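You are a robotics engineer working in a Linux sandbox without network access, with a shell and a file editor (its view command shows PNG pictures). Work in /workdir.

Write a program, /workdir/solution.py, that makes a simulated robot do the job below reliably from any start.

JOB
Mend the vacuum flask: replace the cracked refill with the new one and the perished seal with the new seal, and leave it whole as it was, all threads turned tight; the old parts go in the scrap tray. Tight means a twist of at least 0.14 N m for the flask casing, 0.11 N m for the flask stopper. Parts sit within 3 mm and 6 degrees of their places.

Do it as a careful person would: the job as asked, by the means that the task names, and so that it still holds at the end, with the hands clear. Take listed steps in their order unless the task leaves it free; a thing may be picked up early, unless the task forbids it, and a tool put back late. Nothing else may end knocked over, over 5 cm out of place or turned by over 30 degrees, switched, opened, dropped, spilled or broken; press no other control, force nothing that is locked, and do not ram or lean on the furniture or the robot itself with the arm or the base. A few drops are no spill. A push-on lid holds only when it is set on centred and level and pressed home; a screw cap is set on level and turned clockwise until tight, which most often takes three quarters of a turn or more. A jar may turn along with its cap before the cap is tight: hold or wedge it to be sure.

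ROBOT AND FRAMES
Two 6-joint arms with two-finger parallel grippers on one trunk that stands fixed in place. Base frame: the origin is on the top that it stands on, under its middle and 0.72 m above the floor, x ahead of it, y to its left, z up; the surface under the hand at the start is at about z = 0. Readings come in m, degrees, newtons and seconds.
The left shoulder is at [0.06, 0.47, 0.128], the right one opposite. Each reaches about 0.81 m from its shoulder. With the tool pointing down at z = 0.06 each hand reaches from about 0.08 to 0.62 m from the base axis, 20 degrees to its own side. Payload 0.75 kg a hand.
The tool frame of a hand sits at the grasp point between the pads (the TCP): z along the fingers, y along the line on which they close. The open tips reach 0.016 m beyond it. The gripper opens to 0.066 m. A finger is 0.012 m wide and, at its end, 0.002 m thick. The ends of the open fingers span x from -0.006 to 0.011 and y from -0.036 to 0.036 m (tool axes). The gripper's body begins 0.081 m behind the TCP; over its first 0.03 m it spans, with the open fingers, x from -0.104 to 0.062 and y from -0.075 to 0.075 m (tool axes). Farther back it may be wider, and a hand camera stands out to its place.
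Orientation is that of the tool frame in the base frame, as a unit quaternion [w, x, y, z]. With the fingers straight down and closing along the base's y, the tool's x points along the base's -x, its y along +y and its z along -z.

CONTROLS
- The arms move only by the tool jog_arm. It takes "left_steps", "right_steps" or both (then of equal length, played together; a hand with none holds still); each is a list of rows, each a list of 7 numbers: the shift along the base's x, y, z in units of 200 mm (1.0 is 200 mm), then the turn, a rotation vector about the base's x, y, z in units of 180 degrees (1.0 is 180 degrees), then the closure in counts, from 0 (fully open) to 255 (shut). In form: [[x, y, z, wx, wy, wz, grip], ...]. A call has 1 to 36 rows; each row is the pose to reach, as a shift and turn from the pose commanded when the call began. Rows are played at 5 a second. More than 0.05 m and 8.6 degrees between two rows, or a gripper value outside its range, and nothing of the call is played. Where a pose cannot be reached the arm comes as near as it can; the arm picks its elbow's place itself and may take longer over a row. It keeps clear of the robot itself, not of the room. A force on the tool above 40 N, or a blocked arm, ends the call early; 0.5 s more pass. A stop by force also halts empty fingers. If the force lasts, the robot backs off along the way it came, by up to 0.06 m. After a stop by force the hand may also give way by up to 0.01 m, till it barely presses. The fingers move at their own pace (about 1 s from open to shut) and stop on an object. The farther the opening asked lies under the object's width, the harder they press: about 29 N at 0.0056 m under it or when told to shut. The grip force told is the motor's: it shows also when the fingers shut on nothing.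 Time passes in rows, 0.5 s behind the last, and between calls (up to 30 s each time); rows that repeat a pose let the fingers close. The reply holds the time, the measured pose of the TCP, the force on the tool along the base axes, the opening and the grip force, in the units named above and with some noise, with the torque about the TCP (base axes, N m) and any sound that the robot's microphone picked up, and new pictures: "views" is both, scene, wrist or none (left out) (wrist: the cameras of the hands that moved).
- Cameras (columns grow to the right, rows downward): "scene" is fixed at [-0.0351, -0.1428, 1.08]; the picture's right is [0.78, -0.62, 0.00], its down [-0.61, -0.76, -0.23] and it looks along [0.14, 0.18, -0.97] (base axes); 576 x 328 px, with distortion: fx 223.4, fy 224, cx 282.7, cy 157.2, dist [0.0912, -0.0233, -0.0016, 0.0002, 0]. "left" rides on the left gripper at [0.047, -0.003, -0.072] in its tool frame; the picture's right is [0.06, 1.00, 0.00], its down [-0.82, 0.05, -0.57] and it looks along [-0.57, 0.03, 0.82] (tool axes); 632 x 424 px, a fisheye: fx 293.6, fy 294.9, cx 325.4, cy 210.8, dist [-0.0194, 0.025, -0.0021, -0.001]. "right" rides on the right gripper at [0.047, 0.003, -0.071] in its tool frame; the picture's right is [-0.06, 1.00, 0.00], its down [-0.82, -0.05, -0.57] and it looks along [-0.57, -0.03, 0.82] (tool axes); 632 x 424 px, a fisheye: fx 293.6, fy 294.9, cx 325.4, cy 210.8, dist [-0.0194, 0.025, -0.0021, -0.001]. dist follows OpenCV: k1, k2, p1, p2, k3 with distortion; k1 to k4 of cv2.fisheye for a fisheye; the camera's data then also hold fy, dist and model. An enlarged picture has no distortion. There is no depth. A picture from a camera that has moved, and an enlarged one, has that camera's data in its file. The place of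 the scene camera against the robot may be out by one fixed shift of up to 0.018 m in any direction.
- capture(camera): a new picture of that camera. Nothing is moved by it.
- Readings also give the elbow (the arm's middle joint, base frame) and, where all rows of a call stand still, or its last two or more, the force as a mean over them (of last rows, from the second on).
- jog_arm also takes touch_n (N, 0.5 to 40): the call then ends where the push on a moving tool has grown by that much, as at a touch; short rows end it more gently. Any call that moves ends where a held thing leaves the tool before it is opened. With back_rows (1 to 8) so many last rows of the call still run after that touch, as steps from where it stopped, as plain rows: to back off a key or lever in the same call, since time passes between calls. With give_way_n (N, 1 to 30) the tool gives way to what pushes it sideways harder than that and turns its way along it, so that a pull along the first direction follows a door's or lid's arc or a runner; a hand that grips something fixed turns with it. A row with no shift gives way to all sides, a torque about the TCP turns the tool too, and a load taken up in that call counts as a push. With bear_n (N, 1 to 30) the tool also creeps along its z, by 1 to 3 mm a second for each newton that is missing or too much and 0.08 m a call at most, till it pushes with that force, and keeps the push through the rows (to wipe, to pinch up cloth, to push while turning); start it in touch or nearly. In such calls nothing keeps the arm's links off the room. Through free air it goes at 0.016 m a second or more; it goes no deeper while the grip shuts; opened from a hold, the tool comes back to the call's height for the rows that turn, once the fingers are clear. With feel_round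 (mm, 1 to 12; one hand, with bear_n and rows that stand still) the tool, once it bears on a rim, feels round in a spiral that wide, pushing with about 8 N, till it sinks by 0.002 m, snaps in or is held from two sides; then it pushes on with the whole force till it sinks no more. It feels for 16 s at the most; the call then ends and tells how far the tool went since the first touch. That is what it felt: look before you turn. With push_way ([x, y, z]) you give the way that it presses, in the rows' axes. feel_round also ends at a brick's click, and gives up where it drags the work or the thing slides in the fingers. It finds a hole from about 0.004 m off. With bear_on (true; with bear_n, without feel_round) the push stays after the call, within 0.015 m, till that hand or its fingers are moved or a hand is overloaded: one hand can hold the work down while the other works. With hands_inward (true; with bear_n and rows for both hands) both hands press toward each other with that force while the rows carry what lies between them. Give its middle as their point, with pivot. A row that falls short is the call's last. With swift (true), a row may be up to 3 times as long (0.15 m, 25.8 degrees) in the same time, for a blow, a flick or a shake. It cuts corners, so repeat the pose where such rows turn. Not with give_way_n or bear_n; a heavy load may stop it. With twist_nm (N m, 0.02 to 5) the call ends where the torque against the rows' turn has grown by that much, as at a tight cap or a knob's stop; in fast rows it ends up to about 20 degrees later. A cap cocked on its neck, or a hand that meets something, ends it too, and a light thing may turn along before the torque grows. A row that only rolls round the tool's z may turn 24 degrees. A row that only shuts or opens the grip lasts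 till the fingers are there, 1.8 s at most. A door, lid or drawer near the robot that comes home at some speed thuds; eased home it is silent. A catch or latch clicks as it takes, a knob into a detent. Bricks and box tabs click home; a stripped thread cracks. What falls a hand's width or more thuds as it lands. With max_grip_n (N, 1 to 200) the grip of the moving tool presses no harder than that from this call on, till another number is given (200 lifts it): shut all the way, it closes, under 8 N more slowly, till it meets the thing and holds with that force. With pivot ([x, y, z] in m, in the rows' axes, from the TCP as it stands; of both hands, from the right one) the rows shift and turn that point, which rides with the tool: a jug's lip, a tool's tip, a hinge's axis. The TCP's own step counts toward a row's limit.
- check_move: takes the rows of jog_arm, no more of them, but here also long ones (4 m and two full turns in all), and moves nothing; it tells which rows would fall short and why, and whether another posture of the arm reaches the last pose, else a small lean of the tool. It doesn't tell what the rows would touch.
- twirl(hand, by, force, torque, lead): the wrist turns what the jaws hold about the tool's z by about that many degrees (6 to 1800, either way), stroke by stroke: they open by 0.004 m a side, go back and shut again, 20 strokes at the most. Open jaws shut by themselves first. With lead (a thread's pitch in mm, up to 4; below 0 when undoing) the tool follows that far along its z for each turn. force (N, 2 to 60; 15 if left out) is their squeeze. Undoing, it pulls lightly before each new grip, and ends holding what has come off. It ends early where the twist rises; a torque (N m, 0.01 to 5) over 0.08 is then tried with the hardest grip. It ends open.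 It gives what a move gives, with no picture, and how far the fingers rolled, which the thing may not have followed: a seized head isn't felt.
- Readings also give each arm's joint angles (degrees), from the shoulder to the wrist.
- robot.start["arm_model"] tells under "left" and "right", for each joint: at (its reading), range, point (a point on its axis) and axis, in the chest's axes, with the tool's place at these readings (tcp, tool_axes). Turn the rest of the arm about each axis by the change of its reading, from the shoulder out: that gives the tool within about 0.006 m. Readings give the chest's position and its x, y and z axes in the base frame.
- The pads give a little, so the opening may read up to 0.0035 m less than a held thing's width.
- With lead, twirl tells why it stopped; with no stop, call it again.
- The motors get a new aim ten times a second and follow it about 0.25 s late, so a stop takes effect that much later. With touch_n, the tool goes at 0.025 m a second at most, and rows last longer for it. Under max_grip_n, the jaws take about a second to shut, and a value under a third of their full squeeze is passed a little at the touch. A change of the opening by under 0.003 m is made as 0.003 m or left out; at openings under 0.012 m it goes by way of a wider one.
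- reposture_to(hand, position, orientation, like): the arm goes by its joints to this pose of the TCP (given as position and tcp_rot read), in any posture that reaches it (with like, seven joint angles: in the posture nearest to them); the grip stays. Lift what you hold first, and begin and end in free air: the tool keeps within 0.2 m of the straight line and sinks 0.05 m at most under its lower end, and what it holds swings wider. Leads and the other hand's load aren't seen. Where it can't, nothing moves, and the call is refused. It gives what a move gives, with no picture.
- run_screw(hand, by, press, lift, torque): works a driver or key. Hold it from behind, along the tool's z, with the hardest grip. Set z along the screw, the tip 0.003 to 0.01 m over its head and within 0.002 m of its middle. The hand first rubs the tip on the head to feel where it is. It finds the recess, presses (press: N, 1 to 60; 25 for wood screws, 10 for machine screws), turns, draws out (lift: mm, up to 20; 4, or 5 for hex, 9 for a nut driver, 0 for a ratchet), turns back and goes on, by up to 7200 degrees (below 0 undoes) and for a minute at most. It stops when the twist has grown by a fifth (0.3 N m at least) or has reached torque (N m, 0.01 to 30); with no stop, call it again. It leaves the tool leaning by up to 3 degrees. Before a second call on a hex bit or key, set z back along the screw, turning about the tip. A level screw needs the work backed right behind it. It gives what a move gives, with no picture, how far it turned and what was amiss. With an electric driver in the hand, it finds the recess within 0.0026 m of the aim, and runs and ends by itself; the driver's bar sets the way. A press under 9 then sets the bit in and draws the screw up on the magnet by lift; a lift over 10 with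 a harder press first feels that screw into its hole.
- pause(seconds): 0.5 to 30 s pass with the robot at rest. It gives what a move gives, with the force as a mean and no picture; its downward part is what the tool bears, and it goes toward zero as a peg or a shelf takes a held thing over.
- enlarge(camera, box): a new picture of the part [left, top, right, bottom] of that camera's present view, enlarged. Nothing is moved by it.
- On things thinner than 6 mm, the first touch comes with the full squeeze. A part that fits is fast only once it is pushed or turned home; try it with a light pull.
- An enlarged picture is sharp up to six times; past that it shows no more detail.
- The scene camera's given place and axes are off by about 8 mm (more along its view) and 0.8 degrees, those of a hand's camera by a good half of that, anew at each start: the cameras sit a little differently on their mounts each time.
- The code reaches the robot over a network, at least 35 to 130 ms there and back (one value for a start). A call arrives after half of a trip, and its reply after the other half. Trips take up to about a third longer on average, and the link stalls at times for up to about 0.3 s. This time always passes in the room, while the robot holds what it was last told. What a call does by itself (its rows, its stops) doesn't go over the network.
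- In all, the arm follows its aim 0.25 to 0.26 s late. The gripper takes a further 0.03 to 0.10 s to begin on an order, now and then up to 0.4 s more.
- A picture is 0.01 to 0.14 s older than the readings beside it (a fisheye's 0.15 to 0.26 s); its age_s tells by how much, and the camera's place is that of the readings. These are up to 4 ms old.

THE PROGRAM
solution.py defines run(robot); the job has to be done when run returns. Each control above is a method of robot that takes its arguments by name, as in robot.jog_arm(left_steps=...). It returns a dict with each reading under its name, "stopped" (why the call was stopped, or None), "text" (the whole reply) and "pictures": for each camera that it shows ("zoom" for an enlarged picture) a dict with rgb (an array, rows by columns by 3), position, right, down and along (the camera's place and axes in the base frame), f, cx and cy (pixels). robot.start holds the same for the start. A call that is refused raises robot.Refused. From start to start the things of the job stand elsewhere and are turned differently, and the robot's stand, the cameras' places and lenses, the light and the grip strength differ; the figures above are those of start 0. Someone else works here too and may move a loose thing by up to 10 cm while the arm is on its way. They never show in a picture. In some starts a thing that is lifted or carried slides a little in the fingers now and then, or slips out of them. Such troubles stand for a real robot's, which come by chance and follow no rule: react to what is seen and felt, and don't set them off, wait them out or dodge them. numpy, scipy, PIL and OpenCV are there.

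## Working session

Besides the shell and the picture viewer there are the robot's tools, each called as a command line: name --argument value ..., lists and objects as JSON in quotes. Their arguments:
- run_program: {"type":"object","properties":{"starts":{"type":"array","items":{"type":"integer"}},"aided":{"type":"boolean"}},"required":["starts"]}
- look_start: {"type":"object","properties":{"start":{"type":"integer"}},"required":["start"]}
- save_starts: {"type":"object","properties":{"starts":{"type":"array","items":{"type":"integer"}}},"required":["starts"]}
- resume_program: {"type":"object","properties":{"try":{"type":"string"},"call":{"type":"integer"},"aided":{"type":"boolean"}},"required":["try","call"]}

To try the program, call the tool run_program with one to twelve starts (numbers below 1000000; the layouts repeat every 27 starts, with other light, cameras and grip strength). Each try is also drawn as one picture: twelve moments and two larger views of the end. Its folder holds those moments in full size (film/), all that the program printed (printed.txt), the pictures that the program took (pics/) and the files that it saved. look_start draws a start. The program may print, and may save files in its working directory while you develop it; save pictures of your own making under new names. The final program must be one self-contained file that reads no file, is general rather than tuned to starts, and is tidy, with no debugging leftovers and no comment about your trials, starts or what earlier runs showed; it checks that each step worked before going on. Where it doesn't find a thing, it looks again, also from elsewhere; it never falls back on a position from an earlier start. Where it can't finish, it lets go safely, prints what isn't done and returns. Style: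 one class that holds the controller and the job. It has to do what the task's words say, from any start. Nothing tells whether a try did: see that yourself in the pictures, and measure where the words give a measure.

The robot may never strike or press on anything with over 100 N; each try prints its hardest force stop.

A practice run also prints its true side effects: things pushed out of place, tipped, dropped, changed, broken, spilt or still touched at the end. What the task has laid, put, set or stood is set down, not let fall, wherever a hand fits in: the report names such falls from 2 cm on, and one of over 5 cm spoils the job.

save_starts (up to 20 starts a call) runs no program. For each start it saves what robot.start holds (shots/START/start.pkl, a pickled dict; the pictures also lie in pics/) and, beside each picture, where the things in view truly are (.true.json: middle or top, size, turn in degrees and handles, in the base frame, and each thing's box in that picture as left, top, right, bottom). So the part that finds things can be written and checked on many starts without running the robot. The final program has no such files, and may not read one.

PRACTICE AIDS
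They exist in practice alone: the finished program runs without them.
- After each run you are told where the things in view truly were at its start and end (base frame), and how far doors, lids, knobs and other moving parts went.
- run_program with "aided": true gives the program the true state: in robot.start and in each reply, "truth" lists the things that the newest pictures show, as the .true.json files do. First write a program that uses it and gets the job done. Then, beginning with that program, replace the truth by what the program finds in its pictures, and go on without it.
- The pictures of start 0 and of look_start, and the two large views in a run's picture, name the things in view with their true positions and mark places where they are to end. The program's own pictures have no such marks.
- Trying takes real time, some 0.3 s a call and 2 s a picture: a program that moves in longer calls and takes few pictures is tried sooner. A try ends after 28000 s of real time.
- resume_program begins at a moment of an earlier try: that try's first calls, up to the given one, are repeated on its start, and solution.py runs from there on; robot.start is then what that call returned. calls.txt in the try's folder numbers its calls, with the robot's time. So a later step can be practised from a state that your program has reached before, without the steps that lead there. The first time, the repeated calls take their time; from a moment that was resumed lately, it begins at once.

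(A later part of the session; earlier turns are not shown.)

```bash
cd /workdir; sed -n 261,500p src/e_ctrl.py; cat src/f_plan.py
```

```text
        postures = [corners[0]]
        for start, end in zip(corners[:-1], corners[1:]):
            tcps, turns = forward(hand.side, np.linspace(start, end, 41))[:2]
            shift = np.linalg.norm(np.diff(tcps, axis=0), axis=1).max()
            turn = max(np.linalg.norm(turn_between(a, b)) for a, b in zip(turns[:-1], turns[1:]))
            count = int(np.ceil(40 * max(shift / pace, turn / 0.13, np.abs(end - start).max() / 40 / 0.15) - 0.02))
            postures += list(np.linspace(start, end, count + 1)[1:])
        # Rows can't take the wrist through its straight position; the arm crosses that by its joints.
        bent = [posture for posture in postures[1:-1] if abs(posture[4]) > 0.1] + postures[-1:]
        side = postures[0][4] > 0
        for now, stretch in groupby(bent, key=lambda posture: posture[4] > 0):
            poses = [forward(hand.side, posture)[:2] for posture in stretch]
            if now != side:
                self.cross_over(hand, *poses.pop(0))
            if poses:
                self.play(hand, poses)
            side = now

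    def cross_over(self, hand, tcp, axes):
        x, y, z, w = Rotation.from_matrix(axes).as_quat()
        like = np.insert(np.degrees(inverse(hand.side, tcp, axes)), 2, 0)
        reply = self.call("reposture_to", hand=hand.side, position=tcp.tolist(), orientation=[w, x, y, z], like=like.tolist())
        self.require(not reply["stopped"], reply["stopped"])

    # ---- Looking ----

    def close_up(self, hand, points, margin=0.012):
        """An enlarged picture round these points."""
        self.call("pause", seconds=0.5)
        lens = self.fresh_view(hand, hand.lens)
        pixels = project(lens, (points[:, None] + margin * np.vstack([np.eye(3), -np.eye(3)])).reshape(-1, 3))
        size = np.array(lens.rgb.shape[1::-1])
        box = np.r_[np.clip(pixels.min(0), 0, size - 40), np.clip(pixels.max(0), 40, size)]
        picture = self.call("enlarge", camera=hand.side, box=[int(edge) for edge in box])["pictures"]["zoom"]
        return self.fresh_view(hand, picture)

    def find_own_fingers(self, hand):
        """Learns how the camera sits on the hand."""
        view = make_view(self.call("enlarge", camera=hand.side, box=[130, 60, 520, 320])["pictures"]["zoom"])
        view.eye, view.axes = CAMERA_AT[hand.side], CAMERA_AXES[hand.side]
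        tips, share = find_fingertips(view, self.opening(hand))
        if share > 0.5:
            hand.tips_seen = (tips - view.eye) @ view.axes
        return share > 0.5

    def put(self, thing, place, spread=0.005):
        """Notes that a thing now stands at about this place."""
        thing.place[:], thing.standing = place, True
        self.doubt[thing.slots] = self.doubt[:, thing.slots] = 0
        self.doubt[thing.slots, thing.slots] = np.array([spread, spread, 0.0003]) ** 2

    def inspect(self, view, thing):
        """Fits an upright thing to a view; if it is there, its place and the arm's errors are corrected by that."""
        hand, top = view.hand, thing.place + UP * thing.shape.height
        self.place_view(view)
        moved, hand.last_look = np.abs(view.joints - hand.last_look).max(), view.joints
        self.doubt[hand.slots, hand.slots] += ERROR_DRIFT ** 2 * min(1.0, 0.05 + moved)
        effect = np.zeros((6, len(self.belief)))
        effect[:3, thing.slots] = np.eye(3)
        for slot, change in zip(hand.slots, 1e-4 * np.eye(12)):
            eye, axes = self.camera(hand, view.joints, hand.errors + change)
            turn = turn_between(view.axes, axes)
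            effect[:, slot] = -1e4 * np.r_[eye - view.eye + np.cross(turn, top - view.eye), turn]
        expected = effect @ self.doubt @ effect.T
        found = match(view, thing.shape, thing.place, UP, expected + loosely(0.001, 0.3))
        self.debug_fit(view, thing, found)
        if found.share < 0.6:
            return False
        miss = np.r_[found.top - top, np.cross(UP, found.axis)[:2]]
        weight = np.linalg.inv((expected + found.doubt * (1 + (4 * (1 - found.share)) ** 4))[:5, :5])
        surprise = miss @ weight @ miss
        self.debug_surprise(surprise)
        if surprise > 25:
            return False
        gain = self.doubt @ effect[:5].T @ weight
        self.belief += gain @ miss
        self.doubt -= gain @ effect[:5] @ self.doubt
        self.doubt = (self.doubt + self.doubt.T) / 2
        return True

    def shows(self, view, thing):
        """How much of a thing's outline lies free in a view."""
        points = outline(Record(**{**vars(view), "screens": []}), thing.shape, thing.place, UP)[0]
        ends = thing.place + np.outer([0, thing.shape.height], UP)
        if len(points) < 20 or not in_sight(Record(**{**vars(view), "screens": []}), ends).all():
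            return 0.0
        rays = points[:, None] + (view.eye - points)[:, None] * np.linspace(0.02, 0.9, 30)[:, None]
        return float((in_sight(view, points) & (self.room_at(rays, [thing], False).min(1) > 0)).mean())

    def study(self, thing, views):
        """Inspects a thing in those views that show it well; tells in how many it was found."""
        good = [view for view in views if self.shows(view, thing) > 0.7]
        count = sum(self.inspect(view, thing) for view in sorted(good, key=lambda view: unit(view.eye - thing.place)[2]))
        for view in views:
            self.place_view(view)
        return count

    def locate(self, thing, views):
        """Searches the views for a thing: of the likeliest places it takes the one that most views confirm."""
        thing.standing = False
        points = map_points(0.01)
        allowed = (self.room_at(points) > 0.5 * thing.shape.radius) & (ring_mean(self.bare, 0.035, 0.06) > 0.4)
        reach = np.min([np.linalg.norm((points - shoulder)[..., :2], axis=-1) for shoulder in SHOULDER.values()], 0)
        allowed &= (reach > 0.11) & (reach < 0.6)
        before, best = (self.belief.copy(), self.doubt.copy()), (0, None, None)
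        for place, merit in peaks(likeness(views, thing.shape) * allowed, 3):
            self.debug_peak(thing, place, merit)
            if merit > 0.06:
                self.put(thing, place, 0.004 if self.flask.standing else 0.02)
                best = max(best, (merit * self.study(thing, views), self.belief.copy(), self.doubt.copy()), key=lambda tried: tried[0])
                self.belief[:], self.doubt[:] = before
        thing.standing = best[0] > 0
        if thing.standing:
            self.belief[:], self.doubt[:] = best[1:]
        for view in views:
            self.place_view(view)
        return thing.standing

    def map_bare_table(self):
        bare = sum(from_above(view, "table", 0.0)[0] > 0.5 for view in self.overviews) > 0
        patches = cv2.connectedComponents((ring_mean(bare, 0, 0.012) > 0.9).astype(np.uint8))[1]
        self.bare = ring_mean(patches == 1 + np.bincount(patches.ravel(), minlength=2)[1:].argmax(), 0, 0.012) > 0.02

    def behind_flask(self):
        """The cells of the map that the overviews would show, were the flask not in the way."""
        hidden, shown = np.zeros((2,) + MAP_SHAPE, bool)
        points = map_points()
        for view in self.overviews if self.flask.standing else ():
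            rays = points + (view.eye - points) * np.linspace(0, FLASK.height / view.eye[2], 8)[:, None, None, None]
            seen, blocked = from_above(view, "table", 0.0)[1], apart(rays, self.flask.place).min(0) < FLASK.radius + 0.015
            hidden, shown = hidden | seen & blocked, shown | seen & ~blocked
        return hidden & ~shown

    def map_table(self):
        """Maps where the table has been seen bare; whatever else stands on it is kept clear of."""
        self.map_bare_table()
        bare = self.bare
        table = np.zeros(MAP_SHAPE, np.uint8)
        cv2.fillConvexPoly(table, cv2.convexHull(cv2.findNonZero(bare.astype(np.uint8))), 1)
        self.off_table = MAP_CELL * cv2.distanceTransform(table, cv2.DIST_L2, 5)
        self.tray = self.clutter = None
        self.tray = find_tray(self.overviews, self.off_table > 0.05)
        points = map_points()
        known = (self.room_at(points) < 0.02) | self.behind_flask()
        for shoulder in SHOULDER.values():
            known |= (np.abs(points - shoulder + [0.04, 0, 0])[..., :2] < [0.16, 0.125]).all(-1)
        unknown = (self.off_table > 0) & ~bare & ~known
        unknown = ring_mean(ring_mean(unknown, 0, 0.032) > 0.97, 0, 0.045) * unknown > 0.01
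        self.clutter = MAP_CELL * cv2.distanceTransform((~unknown).astype(np.uint8), cv2.DIST_L2, 5)

    def take_stock(self):
        """Finds everything in the overviews taken so far."""
        middle = grid(np.arange(0, 0.25, 0.01), np.arange(-0.35, 0.35, 0.01))
        for hand in self.hands:
            hand.table_colour = np.median(np.vstack([sample(view.rgb, project(view, middle))[in_sight(view, middle)]
                                                     for view in self.overviews if view.hand is hand]), 0)
        self.map_bare_table()
        self.locate(self.flask, self.overviews)
        self.map_table()
        self.locate(self.seal, self.overviews)
        self.locate(self.refill, self.overviews)

    def measure(self, hand, thing):
        """Looks closely at a standing thing; true if it is where it is expected, and its place is then exact."""
        ends = thing.place + np.outer([0, thing.shape.height], UP)
        view = self.close_up(hand, ends, thing.shape.radius + 0.01)
        if self.inspect(view, thing):
            return True
        before = self.belief.copy(), self.doubt.copy()
        self.put(thing, thing.place, 0.008)
        self.doubt[hand.slots, hand.slots] += (0.4 * ERROR_SIZE) ** 2
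        if self.inspect(view, thing):
            return True
        self.belief[:], self.doubt[:] = before
        return False

    def sight_load(self, viewer, carrier, length):
        """Looks at the lower end of a held part to learn how it sits in the fingers; true if it was seen."""
        load, (base, axis) = carrier.load, self.load_pose(carrier)
        view = self.close_up(viewer, base + np.outer([-0.008, length], axis), load.shape.radius + 0.008)
        if viewer is carrier:
            view.screens.pop()
        for spread in (0.002, 0.006):
            found = match(view, load.shape, *self.load_pose(carrier), loosely(spread, 700 * spread))
            self.debug_load(view, carrier, found)
            if found.share > 0.65:
                self.hold(carrier, load.thing, found.base, found.axis)
                return True
        return False

    def casing_height(self):
        """How high over the base of the held foot the holder's camera shows the red of the casing to begin."""
        view = self.close_up(self.holder, self.held_foot() + np.outer([0.01, 0.05], UP), 0.035)
        base, heights = self.held_foot(), np.arange(0.012, 0.05, 0.0001)
        wall = base + CASING.radius * toward(bearing_of(view.eye - base) + np.arange(-30, 31, 3))[:, None] + np.outer(heights, UP)
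        red, green, _ = np.moveaxis(sample(view.rgb.astype(np.float32), project(view, wall)), -1, 0)
        redness = np.median(red - green, 0)
        return heights[np.cumsum(max(0.4 * redness.max(), 8) - redness).argmax()]

    def overview(self, hand):
        self.call("pause", seconds=0.5)
        return self.fresh_view(hand, self.call("capture", camera=hand.side)["pictures"][hand.side])

    def survey(self, hand, stations):
        """Takes a picture from each station that the hand is free to go to."""
        mirror, views = 1 if hand.side == "left" else -1, []
        for x, y, bearing, dip in stations:
            pose = np.array([x, y * mirror, SAFE_HEIGHT]), attitude(bearing * mirror, dip)
            if self.clearance(hand, self.solve(hand, *pose)) > 0.01:
                self.travel(hand, *pose)
                views.append(self.overview(hand))
        return views

    def search(self, hand, thing):
        """Looks for a thing that is not where it was: from round its last place, then from farther off."""
        print(f"Looking for the {thing.name}.")
        self.rise(hand, thing.shape.height + 0.04)
        thing.standing, views = False, []
        bearings = bearing_of(thing.place - SHOULDER[hand.side]) + np.arange(-120, 121, 15)
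        points, axes = thing.place * [1, 1, 0] + SAFE_HEIGHT * UP - 0.1 * toward(bearings), attitude(bearings)
        risks = self.risk(hand, points, axes) + 0.001 * np.abs(bearings - bearings.mean())
        while len(views) < 3 and risks.min() < 1:
            best = risks.argmin()
            self.travel(hand, points[best], axes[best])
            views.append(self.overview(hand))
            risks[np.abs(bearings - bearings[best]) < 50] = np.inf
        for stations in ([], STATIONS, MORE_STATIONS):
            views += self.survey(hand, stations)
            if views and self.locate(thing, views):
                return
        raise RuntimeError(f"the {thing.name} can't be found")

    # ---- Planning ----

    def risk(self, hand, points, axes, **options):
        """The risk of poses: that of their least clearance, and more for awkward postures."""
        joints = self.solve(hand, points, axes)
        near_limit = np.maximum(1 - np.minimum(joints - JOINT_LOW, JOINT_HIGH - joints).min(-1) / 0.1, 0)
        straight_wrist = np.maximum(1 - np.abs(joints[..., 4]) / 0.26, 0)
        risk = risk_of(self.clearance(hand, joints, **options)) + near_limit ** 2 + 10 * straight_wrist ** 2
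        return np.nan_to_num(risk, nan=1e6)

    @staticmethod
    def way_in(thing, axes):
        """The places of the pinch for a first look at a standing thing, for a close one, and for the grip."""
        shape = thing.shape
        grip = thing.place + UP * shape.grip + axes @ shape.aside
        over = grip + UP * (shape.height - shape.grip + shape.aside[2] + HOVER)
        return over + 0.015 * UP + shape.stand_back * np.cross(UP, axes[..., 1]), over, grip

    def plan_pick(self, hand, thing, dips=(90,), ignore=(), others=None):
        """The attitude in which the hand best looks at a thing from above and takes it, with its risk."""
        offsets, slopes = np.array([(offset, dip) for dip in dips for offset in
                                    (range(-180, 180, 10) if dip == 90 else range(-30, 31, 10))]).T
        bearings = bearing_of(thing.place - SHOULDER[hand.side]) + offsets
        axes = attitude(bearings, slopes)
        risks = self.risk(hand, np.stack(self.way_in(thing, axes)), axes, ignore=[thing, *ignore], others=others).max(0)
        best = np.argmin(risks + 4e-4 * np.abs(offsets) + 0.01 * (90 - slopes))
        return Record(axes=axes[best], dip=slopes[best], risk=risks[best] + 0.01 * (max(dips) - slopes[best]))

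    def reach_of(self, hand, points):
        return apart(points, SHOULDER[hand.side])

    def free_spots(self, thing):
        """Places on the table where a thing can stand."""
        spots, radius = map_points()[::6, ::6].reshape(-1, 3), thing.shape.radius
        return spots[(on_map(self.off_table, spots) > radius + 0.015) & (self.room_at(spots + 0.005 * UP, [thing]) > radius + 0.025)]

    def poses_at_work(self, spot, bearing):
        """Per hand, the places of the pinch and the attitudes that the work on a spot takes."""
        holds = [(spot + UP * hold.height + toward(bearing) * (hold.past - back), attitude(bearing, hold.dip))
                 for hold in (FOOT_HOLD, REFILL_HOLD) for back in (0, 0.05)]
        turns = [(spot + UP * height + 0 * toward(bearing), attitude(bearing + 180 + roll))
                 for height, roll in ((FLASK.grip, -STROKE / 2), (FLASK.grip, STROKE / 2), (FLASK.grip, 0), (LIFTED, 0))]
        return [(hand, *map(np.array, zip(*poses))) for hand, poses in ((self.holder, holds), (self.worker, turns))]

    def waiting_risks(self, work):
        """By name, for the parts that wait on the table: the risk that they are in the way or hard to take in their turn."""
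        holder, worker = (self.balls(hand, self.solve(hand, points, axes))
                          for hand, points, axes in self.poses_at_work(work.spot, work.bearing))
        reserved = np.vstack([*holder, *worker])
        waiting = [thing for thing in (self.refill, self.seal, self.casing) if thing.standing]
        return {thing.name: self.plan_pick(self.worker, thing, ignore=waiting[:k], others=holder[0]).risk + risk_of(
                    (gap_to_cylinder(reserved[:, :3], thing.place, thing.shape.radius, thing.shape.height) - reserved[:, 3]).min())
                for k, thing in enumerate(waiting)}

    def choose_work_spot(self):
        """Where the flask is best worked on, and from which bearing the holder comes."""
        start = self.flask.place.copy()
        spots = self.free_spots(self.flask)
        spots = np.vstack([start, spots[(self.reach_of(self.worker, spots) < 0.45) & (self.reach_of(self.holder, spots) < 0.76)]])
        offsets = np.arange(-37.5, 38, 7.5)
        bearings = bearing_of(spots - SHOULDER[self.holder.side])[:, None] + offsets
        poses = self.poses_at_work(spots[:, None], bearings)
        cleared, as_it_is = (sum(self.risk(*pose, ignore=ignore, others=[]).max(0) for pose in poses)
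                             for ignore in (self.things, [self.flask]))
        carrying = np.r_[0, 0.4 * MOVING_RISK + 0.3 * np.linalg.norm(spots[1:] - start, axis=1)]
        cleared += carrying[:, None] + 0.004 * np.abs(offsets)
        least = np.minimum(as_it_is + carrying[:, None] + 0.004 * np.abs(offsets), cleared + MOVING_RISK)
        best = Record(risk=np.inf)
        for k in np.argsort(least.min(1))[:250]:
            if least[k].min() >= best.risk:
                break
            work = Record(spot=spots[k], bearing=bearings[k, least[k].argmin()], risk=cleared[k, least[k].argmin()])
            self.flask.place[:] = work.spot
            risks = self.waiting_risks(work)
            work.risk += sum(min(risks[thing.name], self.moving_risk(thing)) for thing in (self.refill, self.seal))
            best = min(best, work, key=lambda choice: choice.risk)
        self.flask.place[:] = start
        return best

    def moving_risk(self, thing):
        return MOVING_RISK + self.plan_pick(self.worker, thing, ANY_DIP, others=[]).risk

    def choose_spot(self, hand, thing, near, dip, rate, good=0.0):
        """The nearest free spot for a thing whose risk, for the hand and by the given rating, is about good."""
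        spots, before = self.free_spots(thing), (thing.place.copy(), thing.standing)
        spots = spots[self.reach_of(hand, spots) < (0.55 if dip == 90 else 0.7)]
        best, thing.standing = Record(risk=np.inf), True
        for spot in spots[np.argsort(np.linalg.norm(spots - near, axis=1))][:600]:
            thing.place[:] = spot
            plan = self.plan_pick(hand, thing, [dip])
            if plan.risk < best.risk - 0.03:
                plan.risk, plan.spot = plan.risk + rate(), spot
                best = plan if plan.risk < best.risk - 0.03 else best
            if best.risk < good + 0.06:
                break
        thing.place[:], thing.standing = before
        return best

    def plan_tray(self, aside, turn, dip):
        """The holder's best attitude over a spot so far beside the tray's long axis, about so far turned from it."""
        spot = self.tray.place + aside * toward(self.tray.bearing + 90) + TRAY_FLOOR * UP
        offsets = np.array([0, 8, -8, 16, -16] * 2)
        axes = attitude(self.tray.bearing + turn + offsets + np.repeat([0, 180], 5), dip)
        risks = self.risk(self.holder, spot + 0.05 * UP + np.zeros((10, 3)), axes, others=[]) + 0.01 * np.abs(offsets)
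        return Record(spot=spot, axes=axes[risks.argmin()], risk=risks.min())
```

```bash
cd /workdir; cat src/g_skills.py
```

```text
    # ---- Handling ----

    def hold(self, hand, thing, base, axis=UP, shape=None):
        """Notes that the hand now carries a part whose base is there."""
        shape, (point, axes) = shape or thing.shape, self.pose(hand)
        heights = np.linspace(min(shape.radius, shape.height / 2), max(shape.height - shape.radius, shape.height / 2), 5)
        middles = (base + np.outer(heights, axis) - point) @ axes + PINCH
        hand.load = Record(thing=thing, shape=shape, base=(base - point) @ axes, axis=axis @ axes,
                           balls=np.column_stack([middles, [shape.radius] * 5]))

    def feels(self, hand, shape):
        """Whether the fingers are shut on something as wide as this part."""
        return hand.closure == SHUT and shape.widths[0] < self.opening(hand) < shape.widths[1]

    def carries(self, hand, thing):
        return hand.load is not None and hand.load.thing is thing

    def held_foot(self):
        return self.load_pose(self.holder)[0]

    def upright(self, hand, base, axes):
        """The hand's pose, in about this attitude, that has the load upright with its base at a place."""
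        axes = turned(np.cross(axes @ hand.load.axis, UP)) @ axes
        return base - axes @ hand.load.base, axes

    def at_work(self, roll=0):
        """The worker's attitude over the work spot, clear of the holder."""
        return attitude(self.work.bearing + 180 + roll)

    def park(self, hand):
        mirror = 1 if hand.side == "left" else -1
        self.travel(hand, np.array([0.22, 0.4 * mirror, SAFE_HEIGHT]), attitude(-90 * mirror))

    def find(self, hand, thing, axes=None):
        """Brings the hand over a standing thing and measures its place; one that is not there is searched for."""
        for _ in range(3):
            if thing.standing:
                facing = self.plan_pick(hand, thing, ANY_DIP).axes if axes is None else axes
                self.travel(hand, self.way_in(thing, facing)[0], facing)
                if self.measure(hand, thing):
                    return
            self.search(hand, thing)
        raise RuntimeError(f"the {thing.name} can't be made out")

    def reach_round(self, hand, thing, axes):
        """Takes the open fingers from over a thing that was just found down to where they grip it."""
        self.travel(hand, self.way_in(thing, axes)[0], axes)
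        self.settle(hand, self.way_in(thing, axes)[1], axes, 0.0015)
        self.require(self.measure(hand, thing), f"the {thing.name} is no longer in its place")
        self.grip(hand, thing.shape.gape)
        self.settle(hand, self.way_in(thing, axes)[1], axes)
        self.go_straight(hand, self.way_in(thing, axes)[2], axes, step=0.01 if thing.shape.aside.any() else 0.02)

    def pick(self, hand, thing, dips=(90,)):
        """Takes a thing that was just found from above and lifts it a little; tells the dip of the fingers."""
        plan = self.plan_pick(hand, thing, dips)
        self.require(plan.risk < 6, f"there is no room to take the {thing.name}")
        self.reach_round(hand, thing, plan.axes)
        self.grip(hand, 0, thing.shape.squeeze)
        self.require(self.feels(hand, thing.shape), f"the fingers missed the {thing.name}")
        self.hold(hand, thing, thing.place)
        thing.standing = False
        self.rise(hand, self.pose(hand)[0][2] + 0.02)
        return plan.dip

    def let_go(self, hand, width=None):
        """Opens the fingers and takes them up clear of the load."""
        load, (base, axis) = hand.load, self.load_pose(hand)
        self.grip(hand, width or load.shape.gape)
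        hand.load = None
        self.rise(hand, base[2] + load.shape.height * max(axis[2], 0) + 0.025 + 0.05 * np.hypot(*axis[:2]))
        self.grip(hand, WIDEST)

    def set_down(self, hand, plan):
        """Carries the load to the planned spot and stands it there."""
        thing = hand.load.thing
        point, axes = self.upright(hand, plan.spot, plan.axes)
        self.travel(hand, point + 0.025 * UP, axes)
        bears = self.push_down(hand, point - 0.006 * UP, axes)
        self.require(bears and self.feels(hand, hand.load.shape), f"the {thing.name} didn't meet the table")
        self.put(thing, self.load_pose(hand)[0] * [1, 1, 0], 0.003)
        self.let_go(hand)

    def put_aside(self, dip=90, good=0.0):
        """The worker stands its load where it is out of the way and easily taken again."""
        hand = self.worker
        self.set_down(hand, self.choose_spot(hand, hand.load.thing, self.load_pose(hand)[0] * [1, 1, 0], dip,
                                             lambda: sum(self.waiting_risks(self.work).values()), good))

    def fetch(self, thing):
        """The worker takes a waiting part from straight above; one that stands badly for that is moved first."""
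        hand = self.worker
        if not self.carries(hand, thing):
            self.find(hand, thing)
            if self.plan_pick(hand, thing).risk > self.plan_pick(hand, thing, ANY_DIP).risk + 2 * MOVING_RISK:
                self.put_aside(self.pick(hand, thing, ANY_DIP))
                self.find(hand, thing)
            self.pick(hand, thing)

    def take_from_side(self, hold, thing):
        """The holder looks at what stands on the work spot, comes in level and grips a part of it."""
        hand, flask, way = self.holder, self.flask, toward(self.work.bearing)
        axes = attitude(self.work.bearing, hold.dip)
        if self.carries(hand, thing):
            return
        self.back_out()
        self.travel(hand, flask.place + UP * (hold.height + 0.035) - 0.075 * way, axes)
        self.require(self.measure(hand, flask), "the flask is no longer in its place")
        self.settle(hand, flask.place + UP * (hold.height + 0.006) - 0.045 * way, axes, 0.0015)
        self.require(self.measure(hand, flask), "the flask is no longer in its place")
        self.go_straight(hand, flask.place + UP * hold.height + hold.past * way, axes)
        self.grip(hand, 0, hold.shape.squeeze)
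        self.require(self.feels(hand, hold.shape), f"the holder missed the {thing.name}")
        if flask.shape is FOOT:
            self.measure(hand, flask)
        self.hold(hand, thing, flask.place + UP * hold.base, shape=hold.shape)

    def back_out(self):
        """If the holder is at the flask, it opens and leaves the way it came."""
        hand = self.holder
        point, axes = self.pose(hand)
        if apart(point, self.flask.place) < 0.04 and point[2] < 0.1:
            self.grip(hand, WIDEST)
            hand.load = None
            self.go_straight(hand, point - 0.065 * toward(self.work.bearing) + 0.025 * UP, axes, 0.004, 0.03)

    def stroke(self, point, way, **options):
        """The worker swings back with open fingers and turns the casing: way 1 undoes it, -1 does it up."""
        self.grip(self.worker, WIDEST)
        self.settle(self.worker, point, self.at_work(-way * STROKE / 2), 0.0015)
        twisted = self.roll(self.worker, way * STROKE, **options)
        self.require(self.feels(self.worker, CASING) and self.feels(self.holder, FOOT), "a hand has lost the flask")
        return twisted

    def lower_on_foot(self, seat, axes):
        """Lowers the worker's load from just over the held foot to its seat, steered by the holder's camera."""
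        hand, name = self.worker, self.worker.load.thing.name
        for offset in (0, 0.001, -0.001, 0.002, -0.002):
            miss = offset * toward(self.work.bearing)
            for height in (0.052, 0.044):
                self.settle(hand, *self.upright(hand, self.held_foot() + miss + UP * height, axes))
                self.require(self.sight_load(self.holder, hand, 0.045), f"the {name} can't be seen over the foot")
            self.push_down(hand, *self.upright(hand, self.held_foot() + miss + UP * (seat - 0.004), axes), force=6)
            if self.load_pose(hand)[0][2] - self.held_foot()[2] < seat + 0.0025:
                return
            self.rise(hand, self.pose(hand)[0][2] + 0.012)
        raise RuntimeError(f"the {name} doesn't go home on the foot")

    def press_top(self, width, force, roll=0):
        """Presses on top of the flask with the fingertips; tells how much higher than it should it stands then."""
        hand, top, axes = self.worker, self.flask.place + UP * self.flask.shape.height, self.at_work(roll)
        self.grip(hand, width)
        self.settle(hand, top + 0.01 * UP, axes)
        self.push_down(hand, top - 0.006 * UP, axes, force)
        proud = self.pose(hand)[0][2] - top[2]
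        self.rise(hand, top[2] + HOVER)
        self.grip(hand, WIDEST)
        return proud

    def look_at_tray(self):
        """Finds the tray anew in a picture of the holder; tells how far it is from where it was thought to be."""
        before = self.tray
        found = find_tray([self.overview(self.holder)], apart(map_points(), before.place) < 0.13)
        self.debug_tray(found)
        if found.merit > 0.1:
            found.bearing += 180 * round((before.bearing - found.bearing) / 180)
            self.tray = found
        return apart(self.tray.place, before.place)

    def lay_in_tray(self, aside, turn, dip):
        """The holder lays its load on the floor of the tray."""
        hand, load = self.holder, self.holder.load
        for _ in range(3):
            plan = self.plan_tray(aside, turn, dip)
            axis = plan.axes @ load.axis
            middle = plan.spot + UP * (load.shape.height / 2 * abs(axis[2]) + load.shape.radius * np.hypot(*axis[:2]))
            point = middle - axis * load.shape.height / 2 - plan.axes @ load.base
            self.travel(hand, point + 0.08 * UP, plan.axes)
            if self.look_at_tray() < 0.01:
                break
        self.settle(hand, point + 0.045 * UP, plan.axes, 0.002)
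        bears = self.push_down(hand, point - 0.008 * UP, plan.axes, step=0.005)
        self.require(bears and self.feels(hand, load.shape) and self.pose(hand)[0][2] < point[2] + 0.016,
                     f"the {load.thing.name} didn't meet the floor of the tray")
        self.let_go(hand, min(load.shape.gape, 2 * load.shape.radius + 0.012))

    # ---- The job ----

    def look_around(self):
        for hand in self.hands:
            self.rise(hand, SAFE_HEIGHT - 0.02)
            self.find_own_fingers(hand)
            self.park(hand)
        for stations in (STATIONS, MORE_STATIONS):
            for hand in self.hands:
                self.overviews += self.survey(hand, stations)
                self.park(hand)
            self.take_stock()
            missing = [thing.name for thing in (self.flask, self.refill, self.seal) if not thing.standing]
            missing += ["scrap tray"] * int(self.tray.merit < 0.1)
            if not missing:
                break
        self.require(not missing, "not found: " + ", ".join(missing))
        self.holder, self.worker = sorted(self.hands, key=lambda hand: self.reach_of(hand, self.tray.place))

    def grip_flask(self):
        """Stands the flask where both hands can work on it, and the spare parts out of their way, and takes hold of it."""
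        hand, flask = self.worker, self.flask
        self.find(hand, flask)
        self.work = self.choose_work_spot()
        if apart(self.work.spot, flask.place) > 0.005:
            dip = self.pick(hand, flask, ANY_DIP)
            flask.place[:] = self.work.spot
            self.set_down(hand, Record(**vars(self.plan_pick(hand, flask, [dip])), spot=self.work.spot))
        for thing in (self.refill, self.seal):
            if self.waiting_risks(self.work)[thing.name] > self.moving_risk(thing):
                self.find(hand, thing)
                self.put_aside(self.pick(hand, thing, ANY_DIP))
        self.find(hand, flask, self.at_work())
        self.require(apart(flask.place, self.work.spot) < 0.015, "the flask is not on the work spot")
        self.reach_round(hand, flask, self.at_work())
        self.take_from_side(FOOT_HOLD, flask)
        self.work.closed = self.casing_height()

    def unscrew_casing(self):
        """Turns the casing off stroke by stroke, till a light pull lifts it from the foot."""
        hand, flask = self.worker, self.flask
        self.find(hand, flask, self.at_work()) if apart(self.pose(hand)[0], flask.place) > 0.005 or self.pose(hand)[0][2] > 0.16 else None
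        for count in range(1, 25):
            self.stroke(flask.place + UP * FLASK.grip, 1)
            if count % 2 and count > 10:
                self.nudge(hand, UP * 0.018, step=0.004)
                height = self.casing_height() - self.work.closed
                if height > 0.0105:
                    self.hold(hand, self.casing, flask.place + UP * (0.024 + height))
                    flask.shape = SEALED
                    return
                self.nudge(hand, -UP * 0.018, step=0.004)
        raise RuntimeError("the casing doesn't come off")

    def park_casing(self):
        hand = self.worker
        if apart(self.pose(hand)[0], self.flask.place) < 0.02:
            self.go_straight(hand, self.flask.place + UP * LIFTED, self.at_work(STROKE / 2), 0.004)
        if self.carries(hand, self.casing):
            self.put_aside(good=sum(self.waiting_risks(self.work).values()))

    def pull_old_seal(self):
        """The holder keeps the old refill down while the worker pulls the seal off its neck."""
        hand, flask, axes = self.worker, self.flask, self.at_work()
        self.find(hand, flask, axes)
        self.take_from_side(REFILL_HOLD, self.old_refill)
        self.reach_round(hand, flask, axes)
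        self.grip(hand, 0)
        self.require(self.feels(hand, OLD_SEAL), "the fingers missed the perished seal")
        point, (held, held_axes) = self.pose(hand)[0], self.pose(self.holder)
        for _ in range(14):
            self.glide(self.holder, held - 0.002 * UP, held_axes)
            self.glide(hand, point + 0.007 * UP, axes)
            pulled = (self.pose(hand)[0] - point - self.pose(self.holder)[0] + held)[2]
            if pulled > 0.0045:
                break
        self.settle(self.holder, held, held_axes, 0.002)
        self.require(pulled > 0.0045, "the perished seal doesn't come off")
        self.go_straight(hand, point + 0.025 * UP, axes, 0.003)
        self.require(self.feels(hand, OLD_SEAL), "the perished seal has slipped from the fingers")
        self.hold(hand, self.old_seal, flask.place + UP * SEAL_SEAT + self.pose(hand)[0] - point)
        self.sight_load(hand, hand, OLD_SEAL.height)
        flask.shape = UNSEALED

    def scrap_old_refill(self):
        hand, flask = self.holder, self.flask
        if flask.shape is UNSEALED:
            self.travel(self.worker, flask.place + UP * 0.215 + 0.13 * toward(self.work.bearing), self.at_work())
            self.take_from_side(REFILL_HOLD, self.old_refill)
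            self.rise(hand, REFILL_HOLD.height + 0.045)
            flask.shape = FOOT
        self.tray = find_tray([self.place_view(view) for view in self.overviews if view.hand is hand],
                              apart(map_points(), self.tray.place) < 0.03)
        self.work.side = min((1, -1), key=lambda side: self.plan_tray(0.02 * side, 0, 100).risk
                             + self.plan_tray(-0.037 * side, 90, 90).risk)
        self.require(self.carries(hand, self.old_refill), "the cracked refill has slipped from the fingers")
        self.lay_in_tray(0.02 * self.work.side, 0, 100)

    def scrap_old_seal(self):
        """The worker stands the old seal where the holder can take it, and the holder lays it in the tray."""
        hand, seal = self.holder, self.old_seal
        if self.carries(self.worker, seal):
            self.set_down(self.worker, self.choose_spot(self.worker, seal, self.flask.place, 90,
                                                        lambda: self.plan_pick(hand, seal, ANY_DIP[:3], others=[]).risk))
        self.park(self.worker)
        if not self.carries(hand, seal):
            self.find(hand, seal)
            self.work.dip = self.pick(hand, seal, ANY_DIP)
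        self.lay_in_tray(-0.037 * self.work.side, 90, self.work.dip)

    def fit_new_refill(self):
        hand, flask = self.worker, self.flask
        if not self.carries(self.holder, flask):
            self.find(hand, flask)
            self.park(hand)
            self.take_from_side(FOOT_HOLD, flask)
        self.fetch(self.refill)
        self.travel(hand, *self.upright(hand, flask.place + UP * 0.06, self.at_work()))
        self.lower_on_foot(SOCKET_FLOOR, self.at_work())
        self.let_go(hand)
        flask.shape = UNSEALED
        self.put(flask, flask.place, 0.002)
        self.require(self.measure(hand, flask), "the new refill doesn't stand in the foot")

    def fit_new_seal(self):
        hand, flask = self.worker, self.flask
        if flask.shape is UNSEALED:
            if not self.carries(hand, self.seal):
                self.find(hand, flask, self.at_work())
                self.settle(hand, self.way_in(flask, self.at_work())[1], self.at_work(), 0.0015)
                self.measure(hand, flask)
            self.fetch(self.seal)
            self.travel(hand, *self.upright(hand, flask.place + UP * 0.18, self.at_work()))
            self.sight_load(hand, hand, NEW_SEAL.height)
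            self.settle(hand, *self.upright(hand, flask.place + UP * 0.164, self.at_work()))
            self.push_down(hand, *self.upright(hand, flask.place + UP * SEAL_SEAT, self.at_work()))
            self.require(self.feels(hand, NEW_SEAL) and self.load_pose(hand)[0][2] < SEAL_SEAT + 0.007,
                         "the new seal doesn't go onto the neck")
            self.let_go(hand)
            flask.shape = SEALED
        self.find(hand, flask, self.at_work())
        self.require(any(abs(self.press_top(0.029, 27, roll)) < 0.0013 for roll in (0, 30, -30)), "the new seal doesn't go home")

    def put_casing_on(self):
        hand, flask, axes = self.worker, self.flask, self.at_work(STROKE / 2)
        self.fetch(self.casing)
        self.travel(hand, *self.upright(hand, flask.place + UP * 0.185, axes))
        self.settle(hand, *self.upright(hand, flask.place + UP * 0.178, axes))
        self.require(not self.push_down(hand, *self.upright(hand, flask.place + UP * 0.14, axes), step=0.006),
                     "the casing meets the seal")
        self.go_straight(hand, *self.upright(hand, flask.place + UP * 0.06, axes), 0.002)
        self.lower_on_foot(THREAD_START, axes)
        self.nudge(hand, -0.003 * UP)
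        self.roll(hand, -STROKE)
        self.put(flask, self.load_pose(hand)[0] * [1, 1, 0], 0.001)
        flask.shape, hand.load = FLASK, None

    def tighten_casing(self):
        """Turns the casing down till the twist rises, and then in small steps against its stop."""
        hand, point = self.worker, self.flask.place + UP * FLASK.grip
        self.require(any(self.stroke(point, -1, twist_nm=0.12) and self.casing_height() < self.work.closed + 0.001
                         for _ in range(18)), "the casing doesn't turn down")
        self.grip(hand, WIDEST)
        self.settle(hand, point, self.at_work(STROKE / 2), 0.0015)
        twists = []
        while len(twists) < 2 or min(twists[-2:]) < HOME_TWIST - 0.06 or twists[-1] < HOME_TWIST:
            self.require(len(twists) < 32, "the casing doesn't get tight")
            self.roll(hand, -2 if not twists or twists[-1] < HOME_TWIST else 0)
            twists.append(self.reading[hand.side + "_wrist_torque"][2])
        self.debug_twists(twists)
        self.roll(hand, 2)
        self.require(self.casing_height() < self.work.closed + 0.0008, "the casing is tight but not home")
        print(f"The casing is tight at {twists[-1]:.2f} N m.")

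    def finish(self):
        """Checks that the flask stands whole with its cup home, and takes the hands clear."""
        hand, flask = self.worker, self.flask
        self.grip(hand, WIDEST)
        self.rise(hand, FLASK.height + HOVER)
        self.find(hand, flask, self.at_work())
        self.require(self.press_top(0.03, 15) < 0.002, "the cup stands proud")
        self.back_out()
        self.require(self.measure(hand, flask), "the flask doesn't stand whole")
        for hand in (self.worker, self.holder):
            self.park(hand)

    def recover(self):
        """After a step went wrong: notes what has left the fingers and takes empty hands up and clear."""
        self.call("pause", seconds=1.0)
        for hand in self.hands:
            if hand.load and not self.feels(hand, hand.load.shape):
                thing = hand.load.thing
                print(f"The {thing.name} has left the {hand.side} hand.")
                thing.place[:], thing.standing, hand.load = self.load_pose(hand)[0] * [1, 1, 0], thing is self.flask and hand is self.holder, None
            if not hand.load:
                if hand is self.holder and self.work:
                    self.back_out()
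                self.grip(hand, WIDEST if self.opening(hand) > 0.03 else 0.022)
                self.rise(hand, FLASK.height + 0.03)
                self.grip(hand, WIDEST)

    def attempt(self, step):
        """Runs a step, again if it fails; true once it has worked."""
        for _ in range(4):
            try:
                step()
                return True
            except (RuntimeError, self.robot.Refused) as trouble:
                print(f"{step.__name__}: {trouble}")
                self.debug_trouble()
                self.recover()
        return False

    def mend(self):
        steps = [self.look_around, self.grip_flask, self.unscrew_casing, self.park_casing, self.pull_old_seal,
                 self.scrap_old_refill, self.scrap_old_seal, self.fit_new_refill, self.fit_new_seal,
                 self.put_casing_on, self.tighten_casing, self.finish]
        while steps and self.attempt(steps[0]):
            steps.pop(0)
        print("Not done: " + ", ".join(step.__name__ for step in steps) if steps else "The flask is mended.")
```

```bash
cd /workdir; cat dev/dbg.py dev/full.py dev/m.sh dev/lg.py dev/pics.sh
```

```text
import pickle, os, time, traceback
np.set_printoptions(precision=4, suppress=True, linewidth=200)
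OUT=open('out.txt','w'); LOG=open('more.txt','w')
def say(*a): print(*a,file=OUT,flush=True); note(*a)
_print=print
def note(*a): _print(*a,file=LOG,flush=True)
def print(*a,file=None,flush=False):
    if file is None: _print(*a); _print('>>',*a,file=OUT,flush=True); note('>>',*a)
    else: _print(*a,file=file,flush=True)
def mm(v): return (np.asarray(v)*1000).round(1)
SHAPES=dict(FLASK=FLASK,CASING=CASING,REFILL=REFILL,NEW_SEAL=NEW_SEAL,OLD_SEAL=OLD_SEAL,SEALED=SEALED,UNSEALED=UNSEALED,FOOT=FOOT)
for _k,_v in SHAPES.items(): _v.key=_k
class Dbg(FlaskMender):
    skip=()
    def __init__(s,robot):
        s.n=0; s.k=0; s.truth={}; s.log=[]; s.fits=[]; s.quiet=False; s.was={}
        if 'left' not in (robot.start.get('pictures') or {}) or 'right' not in robot.start['pictures']: robot.start['pictures']=pickle.load(open('/workdir/shots/0/start.pkl','rb'))['pictures']
        super().__init__(robot); s.note(robot.start)
    def note(s,r):
        for t in r.get('truth') or []:
            if 'centre' in t:
                n=t['name']; old=s.truth.get(n); s.truth[n]=t
                if old and np.linalg.norm(np.subtract(old['centre'],t['centre']))>0.012 and not any(h.load and apart(s.pose(h)[0],np.array(t['centre']))<0.05 for h in s.hands): (say if n in('flask foot','scrap tray') or old['foot_top_z'][0]<0.003 else note)(f'   ~~ [{s.n}] {n} moved',old['centre'],t['centre'],'tilt',t['tilt'])
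    def call(s,control,**kw):
        s.n+=1
        try: r=super().call(control,**kw)
        except s.robot.Refused as e: say(f'   !! [{s.n}] REFUSED',control,str(e)[:300]); raise
        s.note(r); s.log.append((s.n,control,kw,{k:v for k,v in r.items() if k not in('pictures','text')}))
        odd=[x[:110] for x in r['text'].split('\n') if not x.startswith(('left_','right_','chest','time_s','left joints','right joints','truth','stops so far')) and 'times; it has' not in x and x.strip() and x!='taken']
        if odd: (note if 'torque grew' in odd[0] and len(odd)==1 else say)(f'   !! [{s.n}]',control,odd)
        return r
    def show(s,h,tag='',out=say):
        L=s.reading; p,R=s.pose(h); n=h.side
        out(f"[{s.n}] {tag} {n[0]} p={mm(p)} z={np.degrees(R[:2,2]).round(1)} F={L[n+'_ft_force']} T={L[n+'_wrist_torque']} o={L[n+'_opening']} gf={L[n+'_grip_force']}")
    def tr(s,*names,out=say):
        for n,t in s.truth.items():
            if any(a in n for a in names) and 'carton' not in n: out('   T',n,t['centre'],'yaw',t['yaw'],'tilt',t['tilt'],t['foot_top_z'])
    def snap(s,h,tag=None):
        s.call('pause',seconds=0.5); r=s.call('capture',camera=h if isinstance(h,str) else h.side); rgb=list(r['pictures'].values())[0]['rgb']
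        cv2.imwrite(f'snap{s.n:03d}{tag or ""}.jpg',cv2.cvtColor(rgb,cv2.COLOR_RGB2BGR))
    def keep(s,h,points,margin,tag):
        v=s.close_up(h,np.array(points),margin); cv2.imwrite(f'snap{s.n:03d}{tag}.jpg',cv2.cvtColor(v.rgb,cv2.COLOR_RGB2BGR)); s.fits.append(dict(name=tag,n=s.n,view=plain(v),truth=dict(s.truth))); return v
    def plan_route(s,hand,goal,ignore=()):
        c,g=super().plan_route(hand,goal,ignore)
        if g<0.008: (say if g<-0.005 else note)(f'   [{s.n}] route {hand.side} gap {g*1000:.0f} to',mm(s.pose(hand,goal)[0]))
        return c,g
    def travel(s,hand,point,axes,*a,**k):
        r=super().travel(hand,point,axes,*a,**k); d=np.degrees(s.joints(hand)-s.solve(hand,point,axes))
        if np.abs(d).max()>6: say(f'   [{s.n}] travel ended off',d.round(0),'at',np.degrees(s.joints(hand)).round(0))
        return r
    def casing_height(s):
        h=super().casing_height(); note(f'   [{s.n}] casing edge {h*1000:.1f}'); return h
    def grip(s,h,width,force=200):
        super().grip(h,width,force)
        if not width: s.show(h,'grip',note)
    def push_down(s,h,point,*a,**k):
        r=super().push_down(h,point,*a,**k); s.show(h,f'pushed {r} off {mm(s.pose(h)[0]-point)}',note); return r
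    def press_top(s,*a):
        r=super().press_top(*a); note(f'   [{s.n}] proud',mm(r)); return r
    def overview(s,h):
        v=super().overview(h); s.lastview=v
        if s.worker: s.fits.append(dict(name='over',n=s.n,view=plain(v),truth=dict(s.truth))); cv2.imwrite(f'snap{s.n:03d}.jpg',cv2.cvtColor(v.rgb,cv2.COLOR_RGB2BGR))
        return v
    def debug_tray(s,found):
        t=s.truth.get('scrap tray'); note(f'   [{s.n}] tray {found.merit:.2f} moved',mm(found.place-s.tray.place),found.bearing,'err',t and (mm(found.place[:2]-t['centre'][:2]),(found.bearing-t['yaw'])%180-90))
    def debug_twists(s,t): note('   twists',t)
    def debug_trouble(s):
        note(traceback.format_exc()); say(f'   [{s.n}] at',' < '.join(f.name for f in traceback.extract_tb(__import__('sys').exc_info()[2])[:0:-1] if f.name!='require'))
        for h in s.hands: s.show(h,out=note)
        s.tr('flask','refill','seal',out=note); s.troubles=getattr(s,'troubles',0)+1
        if s.troubles>MAXTROUBLE: raise KeyboardInterrupt
    def debug_peak(s,thing,place,merit): note(f'   peak {thing.name}',mm(place),round(merit,2))
    def debug_surprise(s,x):
        if x>12 and not s.quiet: (say if x>25 else note)(f'      [{s.n}] surprise {x:.0f}')
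    def debug_fit(s,view,thing,found,shape=None):
        s.quiet=view.fisheye is not None
        if s.quiet: return
        s.k+=1; im=cv2.cvtColor(view.rgb,cv2.COLOR_RGB2BGR).copy(); shape=shape or thing.shape
        for p in project(view,outline(view,shape,found.base,found.axis)[0]): cv2.circle(im,(int(p[0]*8),int(p[1]*8)),9,(0,255,0),-1,cv2.LINE_AA,3)
        cv2.imwrite(f'fit{s.n:03d}.jpg',im); h=shape.height
        (say if found.share<0.66 else note)(f'   [{s.n}] fit {view.hand.side[0]} {shape.key} {found.share:.2f} off',mm(found.base+found.axis*h-thing.place-UP*h),'tilt',np.degrees(found.axis[:2]).round(1))
        s.fits.append(dict(name=shape.key,n=s.n,view=plain(view),base=found.base,axis=found.axis,place=thing.place.copy(),truth=dict(s.truth)))
    def debug_load(s,view,carrier,found):
        b,a=s.load_pose(carrier); shape=carrier.load.shape; im=cv2.cvtColor(view.rgb,cv2.COLOR_RGB2BGR).copy()
        for p in project(view,outline(view,shape,found.base,found.axis)[0]): cv2.circle(im,(int(p[0]*8),int(p[1]*8)),9,(0,255,0),-1,cv2.LINE_AA,3)
        cv2.imwrite(f'fit{s.n:03d}.jpg',im)
        (say if found.share<0.7 or np.linalg.norm(found.base-b)>0.004 else note)(f'   [{s.n}] load {view.hand.side[0]} sees {shape.key} {found.share:.2f} off',mm(found.base-b),'tilt',np.degrees(found.axis[:2]).round(1),'was',np.degrees(a[:2]).round(1))
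        s.fits.append(dict(name='load'+shape.key,n=s.n,view=plain(view),base=found.base,axis=found.axis,place=b,truth=dict(s.truth)))
    def save(s,name):
        d={k:v for k,v in vars(s).items() if k not in('robot','log','fits','reading','skip','lastview','troubles')}
        pickle.dump(d,open(f'state_{name}.pkl','wb')); note(f'== saved {name} at call {s.n} t={s.reading["time_s"]}'); s.marks=getattr(s,'marks',[])+[f'{name[:14]} {s.n}']
    def load(s,run,name):
        import glob
        vars(s).update(pickle.load(open(glob.glob(f'/workdir/runs/{run}*/state_{name}.pkl')[0],'rb'))); s.marks=[]
        for h in s.hands:
            h.errors=s.belief[h.slots[0]:h.slots[-1]+1]
            if h.load: h.load.shape=SHAPES[h.load.shape.key]
        for t in s.things: t.place=s.belief[t.slots[0]:t.slots[-1]+1]; t.shape=SHAPES[t.shape.key]
        s.skip=name
    def attempt(s,step):
        if s.skip:
            if step.__name__==s.skip: s.skip=()
            return True
        r=super().attempt(step)
        if r: s.save(step.__name__); s.tr('flask','refill','seal',out=note)
        if step.__name__==UNTIL: raise KeyboardInterrupt
        return r
    def dump(s): pickle.dump(dict(log=s.log,fits=s.fits),open('log.pkl','wb')); say('| '+', '.join(getattr(s,'marks',[])),'| calls',s.n,'t',s.reading['time_s'])
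def plain(v): return {k:(x.side if k=='hand' else None if k=='load' else x) for k,x in vars(v).items()}
MAXTROUBLE=4; UNTIL=None
def run(robot):
    s=Dbg(robot)
    try: main(s)
    except KeyboardInterrupt: pass
    except Exception: say(traceback.format_exc()[-900:])
    s.dump()
def main(s):
    s.mend()
#!/bin/bash
cd /workdir; cat src/*.py dev/dbg.py "$@" > solution.py; python3 -m pyflakes solution.py 2>/dev/null; python3 -c "import ast;ast.parse(open('/workdir/solution.py').read())"
import pickle,glob,sys,numpy as np
from scipy.spatial.transform import Rotation as R
L=pickle.load(open(glob.glob(f'/workdir/runs/{sys.argv[1]}*/log.pkl')[0],'rb'))['log']; a,b=map(int,sys.argv[2:4]); both=len(sys.argv)>4
for n,c,kw,r in L:
    if not a<=n<=b or c=='enlarge': continue
    side=[k[:-6] for k in kw if k.endswith('_steps')]
    if not side: print(n,c); continue
    s=side[0]; rows=kw[s+'_steps']
    def st(s): return f"{s[0]} p{np.round(np.array(r[s+'_position'])*1000,1)} o{r[s+'_opening']} g{r[s+'_grip_force']} F{r[s+'_ft_force']} T{r[s+'_wrist_torque']}"
    print(n,len(rows),np.round(np.array(rows[-1][:3])*200,1),round(np.linalg.norm(rows[-1][3:6])*180,1),rows[-1][6],st(s),'|'+st('left' if s=='right' else 'right')[:26] if both else '',(r['stopped'] or '')[:50])
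#!/bin/bash
# usage: pics.sh run cols scale [numbers...]
cd /workdir; python3 - "$@" <<'P'
import sys,glob,re
from mont import mont
run,cols,scale,*ns=sys.argv[1:]
fs=glob.glob(f'runs/{run}*/snap*.jpg')+glob.glob(f'runs/{run}*/fit*.jpg')
num=lambda f:int(re.search(r'(\d{3})',f.split('/')[-1]).group(1))
fs=sorted([f for f in fs if not ns or str(num(f)) in ns],key=num)
mont(fs,int(cols),'v/m.png',float(scale),[f.split('/')[-1] for f in fs])
P
```

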